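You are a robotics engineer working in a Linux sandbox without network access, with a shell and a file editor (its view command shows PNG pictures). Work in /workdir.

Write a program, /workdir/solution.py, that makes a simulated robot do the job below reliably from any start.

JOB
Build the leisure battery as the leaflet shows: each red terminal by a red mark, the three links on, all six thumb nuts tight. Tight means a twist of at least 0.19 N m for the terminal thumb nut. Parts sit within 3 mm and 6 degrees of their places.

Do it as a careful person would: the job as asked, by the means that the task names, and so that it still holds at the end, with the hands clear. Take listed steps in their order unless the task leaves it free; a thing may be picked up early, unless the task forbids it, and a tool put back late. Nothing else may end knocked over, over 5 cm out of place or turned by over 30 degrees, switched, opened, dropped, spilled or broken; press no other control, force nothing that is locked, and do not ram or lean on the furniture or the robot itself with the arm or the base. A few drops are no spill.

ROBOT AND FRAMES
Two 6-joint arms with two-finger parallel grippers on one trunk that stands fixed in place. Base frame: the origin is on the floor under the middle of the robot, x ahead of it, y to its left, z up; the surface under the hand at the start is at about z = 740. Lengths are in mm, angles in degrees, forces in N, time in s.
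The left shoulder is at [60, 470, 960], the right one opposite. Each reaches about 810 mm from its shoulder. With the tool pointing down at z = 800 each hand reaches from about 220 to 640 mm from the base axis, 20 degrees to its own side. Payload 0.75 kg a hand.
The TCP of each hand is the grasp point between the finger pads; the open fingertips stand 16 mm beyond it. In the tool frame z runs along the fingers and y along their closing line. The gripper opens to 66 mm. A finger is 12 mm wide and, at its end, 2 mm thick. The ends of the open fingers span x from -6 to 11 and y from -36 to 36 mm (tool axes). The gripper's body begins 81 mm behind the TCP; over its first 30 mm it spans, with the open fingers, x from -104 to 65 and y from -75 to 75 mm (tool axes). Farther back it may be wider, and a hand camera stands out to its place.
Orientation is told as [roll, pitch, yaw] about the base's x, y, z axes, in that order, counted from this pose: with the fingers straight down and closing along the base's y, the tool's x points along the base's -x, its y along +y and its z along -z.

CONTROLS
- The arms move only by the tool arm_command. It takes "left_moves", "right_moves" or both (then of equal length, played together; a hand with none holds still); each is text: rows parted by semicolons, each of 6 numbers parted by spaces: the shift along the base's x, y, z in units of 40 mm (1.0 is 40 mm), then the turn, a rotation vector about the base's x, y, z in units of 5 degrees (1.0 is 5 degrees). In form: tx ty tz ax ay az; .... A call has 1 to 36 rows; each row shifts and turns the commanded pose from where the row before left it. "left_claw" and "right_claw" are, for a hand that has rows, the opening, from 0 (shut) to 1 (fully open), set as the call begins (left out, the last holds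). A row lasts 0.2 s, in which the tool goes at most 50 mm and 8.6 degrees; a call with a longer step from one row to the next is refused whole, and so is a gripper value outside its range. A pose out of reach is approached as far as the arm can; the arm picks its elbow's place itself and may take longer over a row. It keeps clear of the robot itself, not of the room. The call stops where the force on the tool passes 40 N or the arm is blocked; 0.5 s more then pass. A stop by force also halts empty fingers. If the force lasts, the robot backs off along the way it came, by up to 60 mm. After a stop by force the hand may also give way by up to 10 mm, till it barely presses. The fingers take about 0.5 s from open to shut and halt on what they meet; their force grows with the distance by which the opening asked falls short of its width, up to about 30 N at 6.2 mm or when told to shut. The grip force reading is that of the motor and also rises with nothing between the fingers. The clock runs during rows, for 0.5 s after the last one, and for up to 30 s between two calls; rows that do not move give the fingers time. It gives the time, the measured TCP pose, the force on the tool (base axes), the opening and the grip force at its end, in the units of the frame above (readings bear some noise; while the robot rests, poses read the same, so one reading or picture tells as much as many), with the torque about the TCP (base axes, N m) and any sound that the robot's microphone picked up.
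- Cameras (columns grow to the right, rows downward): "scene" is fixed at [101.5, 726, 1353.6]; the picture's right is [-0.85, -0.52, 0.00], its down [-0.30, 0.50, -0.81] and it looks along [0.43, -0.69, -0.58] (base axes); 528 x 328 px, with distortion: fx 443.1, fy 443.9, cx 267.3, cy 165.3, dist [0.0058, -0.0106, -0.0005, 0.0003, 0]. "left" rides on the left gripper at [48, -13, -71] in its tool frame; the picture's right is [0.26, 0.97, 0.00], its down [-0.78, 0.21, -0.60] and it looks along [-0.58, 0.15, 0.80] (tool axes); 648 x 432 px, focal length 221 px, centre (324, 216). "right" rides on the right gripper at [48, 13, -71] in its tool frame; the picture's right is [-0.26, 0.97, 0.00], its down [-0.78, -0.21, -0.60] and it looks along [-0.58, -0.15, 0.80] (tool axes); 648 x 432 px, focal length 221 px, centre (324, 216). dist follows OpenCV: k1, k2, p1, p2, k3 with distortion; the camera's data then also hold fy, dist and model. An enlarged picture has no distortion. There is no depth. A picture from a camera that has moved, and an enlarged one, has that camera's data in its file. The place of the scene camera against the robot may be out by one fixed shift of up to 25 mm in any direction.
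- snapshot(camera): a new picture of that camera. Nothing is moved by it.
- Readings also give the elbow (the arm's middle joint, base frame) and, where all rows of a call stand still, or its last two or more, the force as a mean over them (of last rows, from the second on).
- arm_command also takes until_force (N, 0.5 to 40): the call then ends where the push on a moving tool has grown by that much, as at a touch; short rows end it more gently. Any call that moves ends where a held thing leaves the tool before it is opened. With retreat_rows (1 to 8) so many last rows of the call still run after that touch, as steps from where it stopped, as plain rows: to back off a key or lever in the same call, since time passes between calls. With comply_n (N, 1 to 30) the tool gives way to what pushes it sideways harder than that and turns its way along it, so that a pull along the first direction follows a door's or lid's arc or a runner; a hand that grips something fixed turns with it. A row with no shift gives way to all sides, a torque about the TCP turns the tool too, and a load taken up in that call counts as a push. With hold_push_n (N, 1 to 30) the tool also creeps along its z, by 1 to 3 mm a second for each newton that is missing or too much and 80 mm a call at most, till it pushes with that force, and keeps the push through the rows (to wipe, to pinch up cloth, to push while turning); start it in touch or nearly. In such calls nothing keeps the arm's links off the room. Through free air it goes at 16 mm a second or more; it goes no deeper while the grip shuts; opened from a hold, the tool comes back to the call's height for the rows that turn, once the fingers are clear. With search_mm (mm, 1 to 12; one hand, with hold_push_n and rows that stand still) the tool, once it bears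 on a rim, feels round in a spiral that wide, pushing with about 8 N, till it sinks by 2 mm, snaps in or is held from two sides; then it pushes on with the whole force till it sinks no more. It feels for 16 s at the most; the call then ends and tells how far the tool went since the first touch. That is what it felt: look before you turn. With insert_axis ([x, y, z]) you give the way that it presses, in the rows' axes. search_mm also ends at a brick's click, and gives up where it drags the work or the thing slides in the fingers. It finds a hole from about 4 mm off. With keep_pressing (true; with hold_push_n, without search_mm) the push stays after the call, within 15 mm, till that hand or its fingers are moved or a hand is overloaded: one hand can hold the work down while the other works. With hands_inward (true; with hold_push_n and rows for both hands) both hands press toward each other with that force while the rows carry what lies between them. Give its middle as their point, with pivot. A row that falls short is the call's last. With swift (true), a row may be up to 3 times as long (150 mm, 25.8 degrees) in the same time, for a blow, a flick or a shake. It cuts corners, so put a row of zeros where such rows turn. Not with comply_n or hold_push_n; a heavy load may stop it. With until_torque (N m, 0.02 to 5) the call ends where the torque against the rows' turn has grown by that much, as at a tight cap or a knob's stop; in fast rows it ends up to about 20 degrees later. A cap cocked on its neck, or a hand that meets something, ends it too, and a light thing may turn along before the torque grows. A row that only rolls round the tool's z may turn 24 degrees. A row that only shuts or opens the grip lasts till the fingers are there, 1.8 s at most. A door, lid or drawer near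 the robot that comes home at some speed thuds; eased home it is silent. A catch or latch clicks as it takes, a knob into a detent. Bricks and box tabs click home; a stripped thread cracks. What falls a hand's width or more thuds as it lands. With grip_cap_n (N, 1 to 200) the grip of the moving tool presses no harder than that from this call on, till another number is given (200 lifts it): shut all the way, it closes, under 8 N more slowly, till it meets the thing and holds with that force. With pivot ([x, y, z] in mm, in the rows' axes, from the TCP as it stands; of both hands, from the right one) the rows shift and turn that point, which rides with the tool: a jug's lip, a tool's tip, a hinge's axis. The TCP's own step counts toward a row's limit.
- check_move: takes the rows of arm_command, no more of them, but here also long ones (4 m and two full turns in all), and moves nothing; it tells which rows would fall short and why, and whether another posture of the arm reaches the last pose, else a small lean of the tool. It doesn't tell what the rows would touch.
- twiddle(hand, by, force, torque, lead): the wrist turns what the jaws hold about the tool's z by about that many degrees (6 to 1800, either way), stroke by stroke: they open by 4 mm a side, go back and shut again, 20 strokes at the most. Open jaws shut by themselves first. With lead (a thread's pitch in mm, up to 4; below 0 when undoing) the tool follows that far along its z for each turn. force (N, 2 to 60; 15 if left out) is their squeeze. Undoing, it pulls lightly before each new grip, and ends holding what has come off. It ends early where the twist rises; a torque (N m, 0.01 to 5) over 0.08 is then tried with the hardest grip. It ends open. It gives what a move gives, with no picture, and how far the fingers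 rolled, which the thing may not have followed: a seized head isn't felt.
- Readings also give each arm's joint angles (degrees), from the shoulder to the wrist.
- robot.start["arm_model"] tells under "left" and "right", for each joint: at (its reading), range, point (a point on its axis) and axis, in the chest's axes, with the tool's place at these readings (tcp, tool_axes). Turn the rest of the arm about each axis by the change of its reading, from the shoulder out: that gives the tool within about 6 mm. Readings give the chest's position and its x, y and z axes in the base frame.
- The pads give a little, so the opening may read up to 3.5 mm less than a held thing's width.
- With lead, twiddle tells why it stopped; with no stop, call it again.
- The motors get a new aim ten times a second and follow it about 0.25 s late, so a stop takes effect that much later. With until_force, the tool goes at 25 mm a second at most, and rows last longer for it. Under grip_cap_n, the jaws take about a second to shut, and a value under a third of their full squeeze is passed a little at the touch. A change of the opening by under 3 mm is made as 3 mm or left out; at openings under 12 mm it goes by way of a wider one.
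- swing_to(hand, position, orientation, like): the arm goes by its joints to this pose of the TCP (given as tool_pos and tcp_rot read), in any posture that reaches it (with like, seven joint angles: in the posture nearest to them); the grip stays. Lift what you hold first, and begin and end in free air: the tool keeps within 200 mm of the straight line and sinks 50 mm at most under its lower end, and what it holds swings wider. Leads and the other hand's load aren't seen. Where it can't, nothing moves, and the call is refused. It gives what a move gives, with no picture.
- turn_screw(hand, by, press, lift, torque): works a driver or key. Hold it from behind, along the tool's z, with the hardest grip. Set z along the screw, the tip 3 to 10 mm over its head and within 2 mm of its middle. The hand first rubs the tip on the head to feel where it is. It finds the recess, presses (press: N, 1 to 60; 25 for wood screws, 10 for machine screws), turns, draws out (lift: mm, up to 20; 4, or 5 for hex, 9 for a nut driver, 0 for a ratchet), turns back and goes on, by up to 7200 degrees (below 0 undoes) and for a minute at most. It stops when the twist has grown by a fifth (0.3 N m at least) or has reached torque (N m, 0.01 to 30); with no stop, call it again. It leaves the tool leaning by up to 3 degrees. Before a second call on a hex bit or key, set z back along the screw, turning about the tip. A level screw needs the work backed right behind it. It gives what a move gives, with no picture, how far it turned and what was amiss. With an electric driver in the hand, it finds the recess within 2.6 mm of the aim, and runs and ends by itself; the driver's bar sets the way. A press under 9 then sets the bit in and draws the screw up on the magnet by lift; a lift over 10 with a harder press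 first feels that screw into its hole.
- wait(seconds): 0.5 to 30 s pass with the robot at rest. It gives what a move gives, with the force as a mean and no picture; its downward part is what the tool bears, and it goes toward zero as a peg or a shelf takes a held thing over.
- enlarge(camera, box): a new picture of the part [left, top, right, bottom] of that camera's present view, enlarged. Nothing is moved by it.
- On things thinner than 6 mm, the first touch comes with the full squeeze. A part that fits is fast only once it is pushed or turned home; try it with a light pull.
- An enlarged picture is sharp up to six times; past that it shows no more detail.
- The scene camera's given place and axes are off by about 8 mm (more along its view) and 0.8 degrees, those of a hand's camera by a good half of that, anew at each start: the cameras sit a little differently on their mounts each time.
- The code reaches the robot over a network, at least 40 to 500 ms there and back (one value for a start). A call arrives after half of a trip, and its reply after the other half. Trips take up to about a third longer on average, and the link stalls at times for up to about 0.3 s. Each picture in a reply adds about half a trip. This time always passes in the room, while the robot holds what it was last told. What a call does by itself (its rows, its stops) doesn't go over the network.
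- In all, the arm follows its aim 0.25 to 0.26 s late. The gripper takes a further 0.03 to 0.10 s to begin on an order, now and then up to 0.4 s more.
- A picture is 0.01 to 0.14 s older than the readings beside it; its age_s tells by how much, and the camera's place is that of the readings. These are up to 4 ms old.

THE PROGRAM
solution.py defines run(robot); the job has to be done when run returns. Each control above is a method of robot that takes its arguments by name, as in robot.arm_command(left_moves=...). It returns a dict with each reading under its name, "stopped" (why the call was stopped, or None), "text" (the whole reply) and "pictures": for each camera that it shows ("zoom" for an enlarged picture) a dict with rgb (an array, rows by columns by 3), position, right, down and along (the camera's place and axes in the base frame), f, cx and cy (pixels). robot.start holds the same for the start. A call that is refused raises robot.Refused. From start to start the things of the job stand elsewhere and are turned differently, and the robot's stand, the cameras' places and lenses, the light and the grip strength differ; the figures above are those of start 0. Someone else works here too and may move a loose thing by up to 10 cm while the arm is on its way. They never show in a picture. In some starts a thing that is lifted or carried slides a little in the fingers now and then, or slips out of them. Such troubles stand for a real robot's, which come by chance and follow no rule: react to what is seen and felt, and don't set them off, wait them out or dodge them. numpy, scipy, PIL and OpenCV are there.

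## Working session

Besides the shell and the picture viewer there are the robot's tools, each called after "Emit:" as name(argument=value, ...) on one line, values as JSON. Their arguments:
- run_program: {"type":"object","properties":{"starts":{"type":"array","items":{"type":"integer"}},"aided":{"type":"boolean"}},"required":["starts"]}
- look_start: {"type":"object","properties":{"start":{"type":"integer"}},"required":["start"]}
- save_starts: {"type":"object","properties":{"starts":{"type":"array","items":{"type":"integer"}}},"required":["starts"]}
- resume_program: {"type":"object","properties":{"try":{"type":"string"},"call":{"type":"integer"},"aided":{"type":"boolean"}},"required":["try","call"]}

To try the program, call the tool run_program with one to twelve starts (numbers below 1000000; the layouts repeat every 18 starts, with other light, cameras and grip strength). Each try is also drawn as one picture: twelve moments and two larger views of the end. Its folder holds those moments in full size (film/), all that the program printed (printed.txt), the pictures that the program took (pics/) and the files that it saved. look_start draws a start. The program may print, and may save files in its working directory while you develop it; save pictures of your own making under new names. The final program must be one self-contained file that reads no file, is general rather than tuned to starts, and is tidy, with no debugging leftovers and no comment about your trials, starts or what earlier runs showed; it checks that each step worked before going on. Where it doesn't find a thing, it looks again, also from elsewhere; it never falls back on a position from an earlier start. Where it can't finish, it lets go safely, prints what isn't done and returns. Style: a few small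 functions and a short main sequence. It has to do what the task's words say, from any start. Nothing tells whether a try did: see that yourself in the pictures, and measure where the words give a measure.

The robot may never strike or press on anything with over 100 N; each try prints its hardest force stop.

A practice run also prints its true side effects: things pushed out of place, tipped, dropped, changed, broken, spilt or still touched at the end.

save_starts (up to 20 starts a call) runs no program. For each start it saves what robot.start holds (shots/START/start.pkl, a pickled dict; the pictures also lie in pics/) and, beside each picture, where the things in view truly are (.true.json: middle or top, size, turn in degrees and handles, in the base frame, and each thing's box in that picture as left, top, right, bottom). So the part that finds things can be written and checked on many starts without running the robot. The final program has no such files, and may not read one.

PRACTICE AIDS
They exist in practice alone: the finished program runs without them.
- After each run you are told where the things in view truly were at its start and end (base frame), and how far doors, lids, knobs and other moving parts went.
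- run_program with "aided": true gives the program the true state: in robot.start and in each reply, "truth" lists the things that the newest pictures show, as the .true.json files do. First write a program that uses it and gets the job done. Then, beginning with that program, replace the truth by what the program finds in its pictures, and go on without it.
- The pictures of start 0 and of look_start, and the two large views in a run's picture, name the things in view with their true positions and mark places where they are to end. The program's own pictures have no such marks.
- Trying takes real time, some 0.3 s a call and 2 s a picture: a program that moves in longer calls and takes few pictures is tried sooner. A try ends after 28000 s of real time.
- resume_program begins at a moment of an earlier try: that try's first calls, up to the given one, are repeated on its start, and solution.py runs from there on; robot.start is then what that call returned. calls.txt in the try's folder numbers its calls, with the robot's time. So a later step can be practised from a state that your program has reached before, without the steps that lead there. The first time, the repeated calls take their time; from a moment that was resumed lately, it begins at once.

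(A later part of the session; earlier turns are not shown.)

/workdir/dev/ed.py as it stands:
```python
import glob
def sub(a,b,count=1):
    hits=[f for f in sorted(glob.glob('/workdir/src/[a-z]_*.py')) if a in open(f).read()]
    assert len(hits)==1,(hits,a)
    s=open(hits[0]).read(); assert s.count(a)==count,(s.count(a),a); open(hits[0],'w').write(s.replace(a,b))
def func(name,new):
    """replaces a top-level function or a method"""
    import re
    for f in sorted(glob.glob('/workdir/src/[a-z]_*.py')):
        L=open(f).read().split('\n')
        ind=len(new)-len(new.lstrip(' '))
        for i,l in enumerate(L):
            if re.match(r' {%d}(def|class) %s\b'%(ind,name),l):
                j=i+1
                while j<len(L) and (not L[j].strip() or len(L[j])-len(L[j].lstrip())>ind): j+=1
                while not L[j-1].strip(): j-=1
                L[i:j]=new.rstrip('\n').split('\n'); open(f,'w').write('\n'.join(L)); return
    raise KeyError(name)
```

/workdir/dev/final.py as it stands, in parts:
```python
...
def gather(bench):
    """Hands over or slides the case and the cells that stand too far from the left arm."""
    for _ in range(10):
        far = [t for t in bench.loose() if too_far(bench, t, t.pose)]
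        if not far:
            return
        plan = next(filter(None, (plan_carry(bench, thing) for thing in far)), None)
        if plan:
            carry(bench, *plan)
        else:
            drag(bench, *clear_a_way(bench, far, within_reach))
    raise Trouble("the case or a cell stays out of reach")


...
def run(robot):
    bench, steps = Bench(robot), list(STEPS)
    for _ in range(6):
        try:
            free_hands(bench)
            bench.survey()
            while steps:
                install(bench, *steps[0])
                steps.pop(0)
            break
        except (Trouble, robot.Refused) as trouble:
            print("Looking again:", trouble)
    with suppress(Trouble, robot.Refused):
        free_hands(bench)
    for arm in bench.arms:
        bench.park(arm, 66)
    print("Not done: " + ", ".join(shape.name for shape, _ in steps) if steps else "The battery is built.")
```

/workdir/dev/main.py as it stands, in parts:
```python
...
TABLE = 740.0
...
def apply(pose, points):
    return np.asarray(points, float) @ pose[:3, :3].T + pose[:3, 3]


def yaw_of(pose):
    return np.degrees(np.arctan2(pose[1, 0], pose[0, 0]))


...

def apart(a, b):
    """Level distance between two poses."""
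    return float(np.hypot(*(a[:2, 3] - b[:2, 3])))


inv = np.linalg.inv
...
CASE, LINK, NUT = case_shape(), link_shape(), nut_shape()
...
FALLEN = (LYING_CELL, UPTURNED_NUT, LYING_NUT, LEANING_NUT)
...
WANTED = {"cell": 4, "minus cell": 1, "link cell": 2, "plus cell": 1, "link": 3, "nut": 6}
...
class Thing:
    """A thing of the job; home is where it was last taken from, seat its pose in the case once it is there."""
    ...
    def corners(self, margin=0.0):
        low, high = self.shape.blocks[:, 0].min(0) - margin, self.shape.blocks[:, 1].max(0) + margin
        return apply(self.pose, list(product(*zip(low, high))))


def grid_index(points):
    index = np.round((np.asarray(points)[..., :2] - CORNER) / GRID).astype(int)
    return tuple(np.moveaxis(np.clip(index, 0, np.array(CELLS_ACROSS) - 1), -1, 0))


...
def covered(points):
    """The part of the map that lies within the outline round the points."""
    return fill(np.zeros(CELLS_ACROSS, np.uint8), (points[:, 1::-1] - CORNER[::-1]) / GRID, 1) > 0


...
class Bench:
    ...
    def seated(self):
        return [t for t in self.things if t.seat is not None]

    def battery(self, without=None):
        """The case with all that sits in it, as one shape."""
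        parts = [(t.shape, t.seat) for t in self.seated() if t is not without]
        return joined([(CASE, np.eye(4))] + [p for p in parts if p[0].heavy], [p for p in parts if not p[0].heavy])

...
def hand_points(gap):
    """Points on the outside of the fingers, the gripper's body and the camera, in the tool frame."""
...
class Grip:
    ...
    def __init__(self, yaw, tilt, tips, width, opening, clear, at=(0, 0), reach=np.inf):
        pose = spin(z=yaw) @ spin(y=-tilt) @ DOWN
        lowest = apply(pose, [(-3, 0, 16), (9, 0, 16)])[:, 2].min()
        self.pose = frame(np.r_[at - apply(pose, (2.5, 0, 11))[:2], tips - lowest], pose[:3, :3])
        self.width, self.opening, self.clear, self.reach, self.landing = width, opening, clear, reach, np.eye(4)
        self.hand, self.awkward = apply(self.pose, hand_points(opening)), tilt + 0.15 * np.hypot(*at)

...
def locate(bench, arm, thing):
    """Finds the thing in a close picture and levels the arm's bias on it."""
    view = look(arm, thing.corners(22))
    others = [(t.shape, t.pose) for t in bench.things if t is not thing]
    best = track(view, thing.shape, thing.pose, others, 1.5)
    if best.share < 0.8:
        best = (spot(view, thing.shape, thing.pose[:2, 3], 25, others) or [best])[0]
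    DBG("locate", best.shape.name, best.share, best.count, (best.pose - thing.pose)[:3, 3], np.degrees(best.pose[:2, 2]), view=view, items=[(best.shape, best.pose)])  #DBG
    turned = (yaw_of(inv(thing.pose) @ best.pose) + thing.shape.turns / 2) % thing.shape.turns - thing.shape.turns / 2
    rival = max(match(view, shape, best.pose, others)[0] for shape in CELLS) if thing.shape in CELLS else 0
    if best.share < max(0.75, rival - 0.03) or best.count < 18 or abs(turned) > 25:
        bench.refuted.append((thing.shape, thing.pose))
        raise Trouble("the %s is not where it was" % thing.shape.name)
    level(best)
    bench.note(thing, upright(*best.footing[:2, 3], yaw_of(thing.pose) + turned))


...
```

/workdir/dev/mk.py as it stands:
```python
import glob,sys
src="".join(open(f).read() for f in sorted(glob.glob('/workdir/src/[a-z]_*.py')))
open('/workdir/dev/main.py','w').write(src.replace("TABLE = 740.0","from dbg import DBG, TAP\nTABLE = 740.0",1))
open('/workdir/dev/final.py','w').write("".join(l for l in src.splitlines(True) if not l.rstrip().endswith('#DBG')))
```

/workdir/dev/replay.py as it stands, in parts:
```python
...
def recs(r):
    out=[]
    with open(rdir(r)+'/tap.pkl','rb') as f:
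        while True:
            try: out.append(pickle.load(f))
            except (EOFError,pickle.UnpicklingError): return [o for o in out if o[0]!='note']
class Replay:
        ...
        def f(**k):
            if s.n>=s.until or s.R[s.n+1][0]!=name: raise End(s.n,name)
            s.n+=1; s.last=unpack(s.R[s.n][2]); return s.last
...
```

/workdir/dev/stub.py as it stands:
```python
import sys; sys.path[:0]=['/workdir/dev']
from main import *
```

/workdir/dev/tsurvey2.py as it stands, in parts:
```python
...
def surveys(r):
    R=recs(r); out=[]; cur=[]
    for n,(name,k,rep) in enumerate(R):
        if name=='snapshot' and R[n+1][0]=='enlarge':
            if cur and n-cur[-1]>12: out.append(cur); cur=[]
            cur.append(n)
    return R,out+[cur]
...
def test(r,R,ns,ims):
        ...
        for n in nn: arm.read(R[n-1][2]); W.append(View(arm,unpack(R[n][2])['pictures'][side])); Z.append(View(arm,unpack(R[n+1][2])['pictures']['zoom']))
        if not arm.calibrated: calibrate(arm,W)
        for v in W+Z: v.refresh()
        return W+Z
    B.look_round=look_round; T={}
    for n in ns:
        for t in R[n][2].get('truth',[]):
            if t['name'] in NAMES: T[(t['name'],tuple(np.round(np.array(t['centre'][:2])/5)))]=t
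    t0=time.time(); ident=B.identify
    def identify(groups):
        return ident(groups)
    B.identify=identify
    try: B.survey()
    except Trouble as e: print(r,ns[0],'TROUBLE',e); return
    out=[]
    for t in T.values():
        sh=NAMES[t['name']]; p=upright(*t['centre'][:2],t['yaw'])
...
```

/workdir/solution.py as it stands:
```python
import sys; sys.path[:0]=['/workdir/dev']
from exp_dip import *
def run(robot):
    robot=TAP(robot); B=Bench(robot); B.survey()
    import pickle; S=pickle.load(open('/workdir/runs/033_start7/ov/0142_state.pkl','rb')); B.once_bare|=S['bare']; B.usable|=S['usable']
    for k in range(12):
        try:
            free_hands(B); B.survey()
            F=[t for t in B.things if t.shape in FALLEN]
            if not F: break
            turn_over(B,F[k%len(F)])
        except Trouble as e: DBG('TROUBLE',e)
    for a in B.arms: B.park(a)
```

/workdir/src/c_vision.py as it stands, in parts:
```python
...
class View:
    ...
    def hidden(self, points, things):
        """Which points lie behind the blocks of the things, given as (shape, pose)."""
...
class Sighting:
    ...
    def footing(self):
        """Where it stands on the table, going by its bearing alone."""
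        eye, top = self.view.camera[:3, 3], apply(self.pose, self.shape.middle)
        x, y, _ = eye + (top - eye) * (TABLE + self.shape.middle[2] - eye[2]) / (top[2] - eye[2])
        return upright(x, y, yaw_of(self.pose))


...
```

Emit:
resume_program(try="033_start7", call=170, aided=true)

```text
start 7: the program ran to its end; ended at 1628 s after 634 calls; force stops 0; side effects: none; picture: runs/042_start7/film.png
truly, at the start (base frame, mm): cell case middle [491.0, 62.0, 764.0], turned 99.0 degrees; minus end cell middle [390.0, 352.0, 791.0], turned -22.0 degrees; link cell middle [297.0, 10.0, 789.0], turned -162.0 degrees; link cell middle [286.0, 247.0, 789.0], turned -146.0 degrees; plus end cell middle [534.0, 344.0, 791.0], turned 166.0 degrees; copper cell link middle [368.0, -152.0, 746.0], turned 86.0 degrees; copper cell link middle [421.0, -116.0, 746.0], turned 100.0 degrees; copper cell link middle [528.0, -148.0, 746.0], turned -87.0 degrees; terminal thumb nut middle [419.0, -291.0, 751.0], turned 128.0 degrees; terminal thumb nut middle [317.0, -185.0, 751.0], turned -33.0 degrees; terminal thumb nut middle [453.0, -353.0, 751.0], turned 43.0 degrees; terminal thumb nut middle [470.0, -233.0, 751.0], turned 162.0 degrees; terminal thumb nut middle [596.0, -241.0, 751.0], turned -106.0 degrees; terminal thumb nut middle [520.0, -218.0, 751.0], turned -63.0 degrees; large burner lid middle [380.0, -440.0, 747.0], turned -90.0 degrees
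truly, at the end (base frame, mm): cell case middle [491.0, 62.0, 764.0], turned 99.0 degrees; minus end cell middle [390.0, 352.0, 791.0], turned -22.0 degrees; link cell middle [297.0, 10.0, 789.0], turned -162.0 degrees; link cell middle [286.0, 247.0, 789.0], turned -146.0 degrees; plus end cell middle [534.0, 344.0, 791.0], turned 166.0 degrees; copper cell link middle [430.0, -170.0, 746.0], turned 120.0 degrees; copper cell link middle [412.0, -119.0, 748.0], turned 109.0 degrees; copper cell link middle [528.0, -148.0, 746.0], turned -87.0 degrees; terminal thumb nut middle [422.0, -299.0, 751.0], turned 127.0 degrees; terminal thumb nut middle [370.0, -205.0, 751.0], turned 15.0 degrees; terminal thumb nut middle [488.0, -392.0, 751.0], turned -117.0 degrees; terminal thumb nut middle [499.0, -245.0, 751.0], turned 44.0 degrees; terminal thumb nut middle [642.0, -187.0, 751.0], turned -13.0 degrees; terminal thumb nut middle [383.0, -35.0, 751.0], turned 8.0 degrees; large burner lid middle [380.0, -440.0, 747.0], turned -90.0 degrees; small burner crown middle [366.0, -527.0, 750.0], turned -130.0 degrees
```

```bash
cd /workdir; grep -vE " reach " runs/042_start7/dbg.txt | sed -E 's/(link|plus|minus) cell [-0-9 ]*;//g; s/link [-0-9 ]*;//g; s/case [-0-9 ]*;//; s/; \[.*//' | cut -c1-220; cd dev; python3 - <<'E'
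from replay import *
R=recs(42); T={}
for r in R[-70:]:
    for t in r[2].get('truth',[]):
        if 'nut' in t['name']: T[tuple(t['centre'])]=t['tilt']
print(T)
E
```

```text
66 survey 1 40     nut 415 -297 1;     nut 342 -203 -10
94 survey 2 16      nut 416 -297 0; upturned nut 496 -256 -0; upturned nut 481 -393 5; upturned nut 344 -198 0; leaning nut 526 -209 50; lying nut 635 -192 -135;    [ 0.7  0.1 -0.1 -1.4  3.4  1.8] [ 0.5 -0.2  0.7 -1.1  0
94 carry upturned nut right 0 [ 496.3 -256.2] [ 492.  -240.3]
97 locate upturned nut 0.87 62 [ 0.7 -2.  -0.4] [-0.1  0.5]
99 locate upturned nut 0.87 62 [ 1.1 -0.2  0.3] [-0.4  0.6]
101 grasp upturned nut 23.90 32.70 [-0.9 -1.  -2.7]
105 put 0.87 49 [ 1.  -0.3 -0.2] 77.91
139 survey 3 16    nut 415 -297 0;   upturned nut 344 -199 -0; leaning nut 526 -209 48;   leaning nut 489 -246 97; upturned nut 480 -393 -0;  leaning nut 635 -191 -114
139 carry leaning nut right -20.00 [ 526.4 -208.6] [372. -36.]
142 locate leaning nut 0.97 53 [ 1.4 -1.6 -0.1] [-0.3 -0.5]
144 locate leaning nut 0.99 54 [-0.1  0.3 -0.2] [-0.2 -0.4]
147 grasp leaning nut 23.30 33.00 [ 1.2 -0.2 -0.1]
151 put 0.93 35 [0.8 0.2 0.3] 1.05
185 survey 4 16      nut 415 -297 0; upturned nut 345 -197 -0;   lying nut 489 -246 91;  upturned nut 478 -390 0; leaning nut 639 -192 -30; leaning nut 551 371 -101
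185 carry upturned nut right 0 [ 477.9 -390.1] [ 490.2 -401.9]
188 locate upturned nut 1.00 62 [ 2.4 -3.9  0. ] [0.3 0.8]
191 locate upturned nut 1.00 62 [-0.3 -0.6 -0. ] [0.5 0.4]
193 grasp upturned nut 23.80 33.00 [-1.4  1.9 -1.3]
197 put 0.82 49 [1.4 1.5 0.3] 77.08
269 survey 5 40     nut 415 -297 4; upturned nut 343 -202 0;  lying nut 489 -246 91; leaning nut 374 -29 91;    lying nut 636 -192 -134; leaning nut 486 -398 -24
269 carry lying nut right 0 [ 635.9 -192.3] [ 647.9 -191.8]
272 locate lying nut 0.93 44 [-0.4 -2.3 -0.6] [0.2 0.2]
274 locate lying nut 0.95 43 [ 0.1 -0.4 -0.1] [-0.2 -0.1]
276 grasp lying nut 23.50 32.80 [-1.4 -0.6 -0.6]
280 put 0.96 24 [-0.   0.6  0.1] 80.68
314 survey 6 16    nut 415 -297 -0; upturned nut 343 -199 -0;    lying nut 489 -245 93;  lying nut 486 -398 -26; nut 633 -184 -0; leaning nut 375 -29 92;  [ 0.7  0.1 -0.1 -1.4  3.4  1.8] [ 0.5 -0.2  0.7 -1.1  0.9 -1. ]
314 carry upturned nut right 0 [ 343.1 -199. ] [ 336.3 -204. ]
317 locate upturned nut 1.00 57 [ 1.4 -2.7 -1.2] [-0.5 -0.2]
320 locate upturned nut 0.87 57 [ 0.5 -0.1  0.6] [-0.4  0. ]
322 grasp upturned nut 23.90 32.90 [ 0.2 -1.1 -0.3]
326 put 0.73 49 [-1.4 -0.9  2.3] 76.81
360 survey 7 16      nut 414 -297 -0; nut 632 -184 0;  lying nut 485 -398 -26; leaning nut 355 -200 -180;  lying nut 489 -246 91;  lying nut 400 -120 -66
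360 carry leaning nut right 0 [ 355.3 -199.7] [ 349.  -204.1]
363 locate leaning nut 0.88 43 [ 0.3 -2.7  0.3] [-0.   0.1]
365 locate leaning nut 0.97 39 [-0.2  0.5 -0.6] [-0.1 -0. ]
367 grasp leaning nut 23.50 33.50 [-0.8 -0.2  0.2]
371 put 0.90 27 [-0.6  0.2 -0.6] 66.05
405 survey 8 16    nut 362 -204 -0;   nut 415 -297 -0;   nut 634 -185 -0;  leaning nut 488 -246 97; lying nut 485 -397 -25; lying nut 376 -29 82
405 carry leaning nut right 0 [ 488.3 -246.1] [ 490.7 -241.1]
408 locate leaning nut 0.73 53 [-0.  -0.5 -1.8] [-0.   0.4]
408 TROUBLE the leaning nut is not where it was
438 survey 9 16   nut 416 -296 2;    nut 362 -204 0; nut 631 -184 0;  lying nut 485 -398 -26;   leaning nut 551 348 -100; lying nut 489 -247 89
438 TROUBLE no hand gets at the leaning nut
466 survey 10 16    nut 415 -297 4;  nut 361 -204 -0;  nut 633 -185 -0; lying nut 489 -245 91;  lying nut 486 -398 -26;   leaning nut 381 -29 -27
466 carry leaning nut right 0 [380.9 -29.1] [380.6 -37.6]
469 locate leaning nut 0.95 53 [-5.  -0.6  1. ] [ 0.2 -1. ]
469 TROUBLE the leaning nut is not where it was
499 survey 11 16      nut 362 -203 -0; nut 415 -297 -0; nut 634 -185 -0;   lying nut 488 -245 89;  lying nut 486 -397 -25; leaning nut 556 375 -84
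499 carry lying nut right 0 [ 488.2 -244.9] [ 492.2 -228.1]
502 locate lying nut 0.83 53 [ 0.7 -2.1 -1.6] [ 0.  -0.6]
504 locate lying nut 0.88 54 [ 0.1 -0.9 -1.7] [-0.1  1.2]
508 grasp lying nut 23.40 32.80 [ 0.2  0.6 -0.1]
512 put 0.95 32 [-1.   1.3  1. ] 80.15
584 survey 12 40   nut 362 -204 -0;  nut 490 -243 -0;   nut 632 -186 0; nut 414 -296 -0;    lying nut 485 -398 -25; leaning nut 376 -30 93
584 carry lying nut right 0 [ 485.3 -397.7] [ 476.  -384.9]
587 locate lying nut 0.89 53 [ 0.3 -1.9 -3.9] [-0.  0.]
589 locate lying nut 0.87 58 [ 0.1 -0.6  1.9] [ 0.6 -0.3]
594 grasp lying nut 23.40 32.60 [-0.2 -1.1  1.8]
598 put 0.83 33 [-1.6 -0.9  0.3] 81.19
632 survey 13 16   nut 416 -297 5;  nut 491 -243 -0; nut 362 -204 -0; nut 482 -390 -0;    nut 633 -185 -0;   leaning nut 589 362 173
632 TROUBLE no hand gets at the leaning nut
{(422.0, -299.0, 751.0): 0, (370.0, -205.0, 751.0): 0, (488.0, -398.0, 752.0): 90, (499.0, -245.0, 751.0): 0, (642.0, -187.0, 751.0): 0, (383.0, -35.0, 751.0): 66, (487.0, -399.0, 752.0): 90, (483.0, -408.0, 764.0): 91, (487.0, -394.0, 770.0): 7, (485.0, -395.0, 769.0): 7, (485.0, -395.0, 762.0): 7, (488.0, -390.0, 761.0): 7, (488.0, -392.0, 751.0): 0}
```

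```bash
cd /workdir/dev; python3 - <<'E'
from ed import *
sub('''def apart(a, b):''','''def turned_by(a, b, turns=360):
    """How far pose b is turned from pose a, for a thing that looks the same after that many degrees."""
    return (yaw_of(inv(a) @ b) + turns / 2) % turns - turns / 2


def apart(a, b):''')
sub("    turned = (yaw_of(inv(thing.pose) @ best.pose) + thing.shape.turns / 2) % thing.shape.turns - thing.shape.turns / 2\n",
    "    turned = turned_by(thing.pose, best.pose, thing.shape.turns)\n")
sub("hand_points(opening)), tilt + 0.15","hand_points(opening)), abs(tilt) + 0.15")
func('identify','''    def support(self, sighting, group):
        """How well the sightings of a thing agree with this one; less where a close look has refuted it."""
        shape, pose = sighting.shape, sighting.footing
        votes = sum(s.score for s in group if s.shape is shape and abs(turned_by(pose, s.pose, shape.turns)) < 20)
        return votes / 3 ** sum(s is shape and apart(p, pose) < 15 for s, p in self.refuted)

    def identify(self, groups):
        """The case, what is known to sit in it, and the things that stand or lie outside it."""
        found = [max(((self.support(s, g), s.score, s) for s in g), key=lambda f: f[:2]) for g in groups]
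        found = [f[2] for f in sorted(found, key=lambda f: (f[2].shape.kind == "case", f[0]), reverse=True)]
        if not found or found[0].shape.kind != "case":
            return []
        things = [Thing(CASE, found[0].footing), *self.seated()]
        taken, solid = covered(things[0].corners()), [(self.battery(), things[0].pose)]
        for best in found[1:]:
            shape, place = best.shape, grid_index(best.footing[:2, 3])
            kin = [t.shape for t in things if t.shape.kind == shape.kind]
            wanted = len(kin) < WANTED[shape.kind] and kin.count(shape) < WANTED.get(shape.name, 6)
            likely = best.share > 0.8 and abs(best.pose[2, 3] - TABLE) < 30 and not taken[place]
            if shape in FALLEN:
                likely &= self.once_bare[place] and not best.view.hidden(apply(best.footing, [shape.middle]), solid)[0]
            if wanted and likely:
                things.append(Thing(shape, best.footing))
                solid.append((shape, best.footing))
        return things
''')
E
python3 mk.py; python3 - <<'E'
import sys; sys.argv=['x']
from tsurvey2 import *
R,S=surveys('42'); ims=[]
for k in (3,8,12): 
    test('42',R,S[k],ims)
E
```

```text
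42 207 seated 0 rounds 2 14 14 178s ['minus cell 10/-0', 'link cell 10/0', 'plus cell 10/1', 'link 9/-0', 'MISS nut [351.0, -200.0, 751.0]', 'MISS nut [488.0, -398.0, 752.0]', 'MISS nut [496.0, -253.0, 752.0]', 'MISS nut [647.0, -191.0, 752.0]', 'MISS nut [383.0, -35.0, 751.0]'] [('upturned nut', array([ 342.5, -201.8])), ('lying nut', array([ 488.8, -245.7])), ('leaning nut', array([374.5, -29.3])), ('lying nut', array([ 635.9, -192.3])), ('leaning nut', array([ 486.4, -398.1]))]
42 608 seated 0 rounds 1 14 14 78s ['minus cell 10/0', 'plus cell 10/0', 'nut 9/-0', 'MISS nut [383.0, -35.0, 751.0]'] [('leaning nut', array([375.4, -29.4]))]Traceback (most recent call last):
  File "<stdin>", line 5, in <module>
IndexError: list index out of range
```

```bash
cd /workdir/dev; python3 - <<'E'
from replay import *
for r,n in (('29_2',184),('29_2',225),('29_4',49),('38_100',67),('38_105',108),('38_105',787),('38_110',697)):
    R=recs(r); B={};A={}
    for rec in R[:n]:
        for t in rec[2].get('truth',[]):
            B[(t['name'],tuple(np.round(np.array(t['centre'][:2])/8)))]=t
    for rec in R[n+1:n+34]:
        for t in rec[2].get('truth',[]):
            k=(t['name'],tuple(np.round(np.array(t['centre'][:2])/8)))
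            if k not in B and ('cell' in t['name'] or 'nut' in t['name']) or (t['tilt'] or 0)>3 and ('cell' in t['name'] or 'nut' in t['name']): A[k]=t
    side='right' if r=='38_110' else 'left'
    print(r,n,R[n][2][side+'_tool_pos'],[(t['name'],t['centre'],t['yaw'],t['tilt']) for t in A.values()][:4])
E
```

```text
29_2 184 [324.1, 297.0, 932.2] [('plus end cell', [329.0, 302.0, 791.0], 167.0, 0)]
29_2 225 [333.8, 299.9, 871.1] []
29_4 49 [359.3, 427.5, 870.3] [('minus end cell', [397.0, 379.0, 760.0], 109.0, 90)]
38_100 67 [352.1, 426.0, 871.2] [('minus end cell', [276.0, 445.0, 760.0], -42.0, 90)]
38_105 108 [428.1, 335.1, 966.9] [('minus end cell', [440.0, 422.0, 791.0], 160.0, 0), ('link cell', [552.0, 428.0, 789.0], 120.0, 0)]
38_105 787 [505.7, 258.0, 954.8] [('plus end cell', [495.0, 162.0, 760.0], -132.0, 90)]
38_110 697 [375.6, -192.2, 784.4] [('terminal thumb nut', [416.0, -273.0, 751.0], -167.0, 0)]
```

```bash
cd /workdir/dev; python3 - <<'E'
from ed import *
sub("    for _ in range(6):\n        try:","    for _ in range(10):\n        try:")
E
python3 mk.py; cp stub.py ../solution.py; python3 -c "import main"; python3 -m pyflakes final.py 2>/dev/null; df -h /workdir | tail -1; du -sh /workdir/runs
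```

```text
/dev/vda        252G  6.8G   75G   9% /
5.1G	/workdir/runs
```

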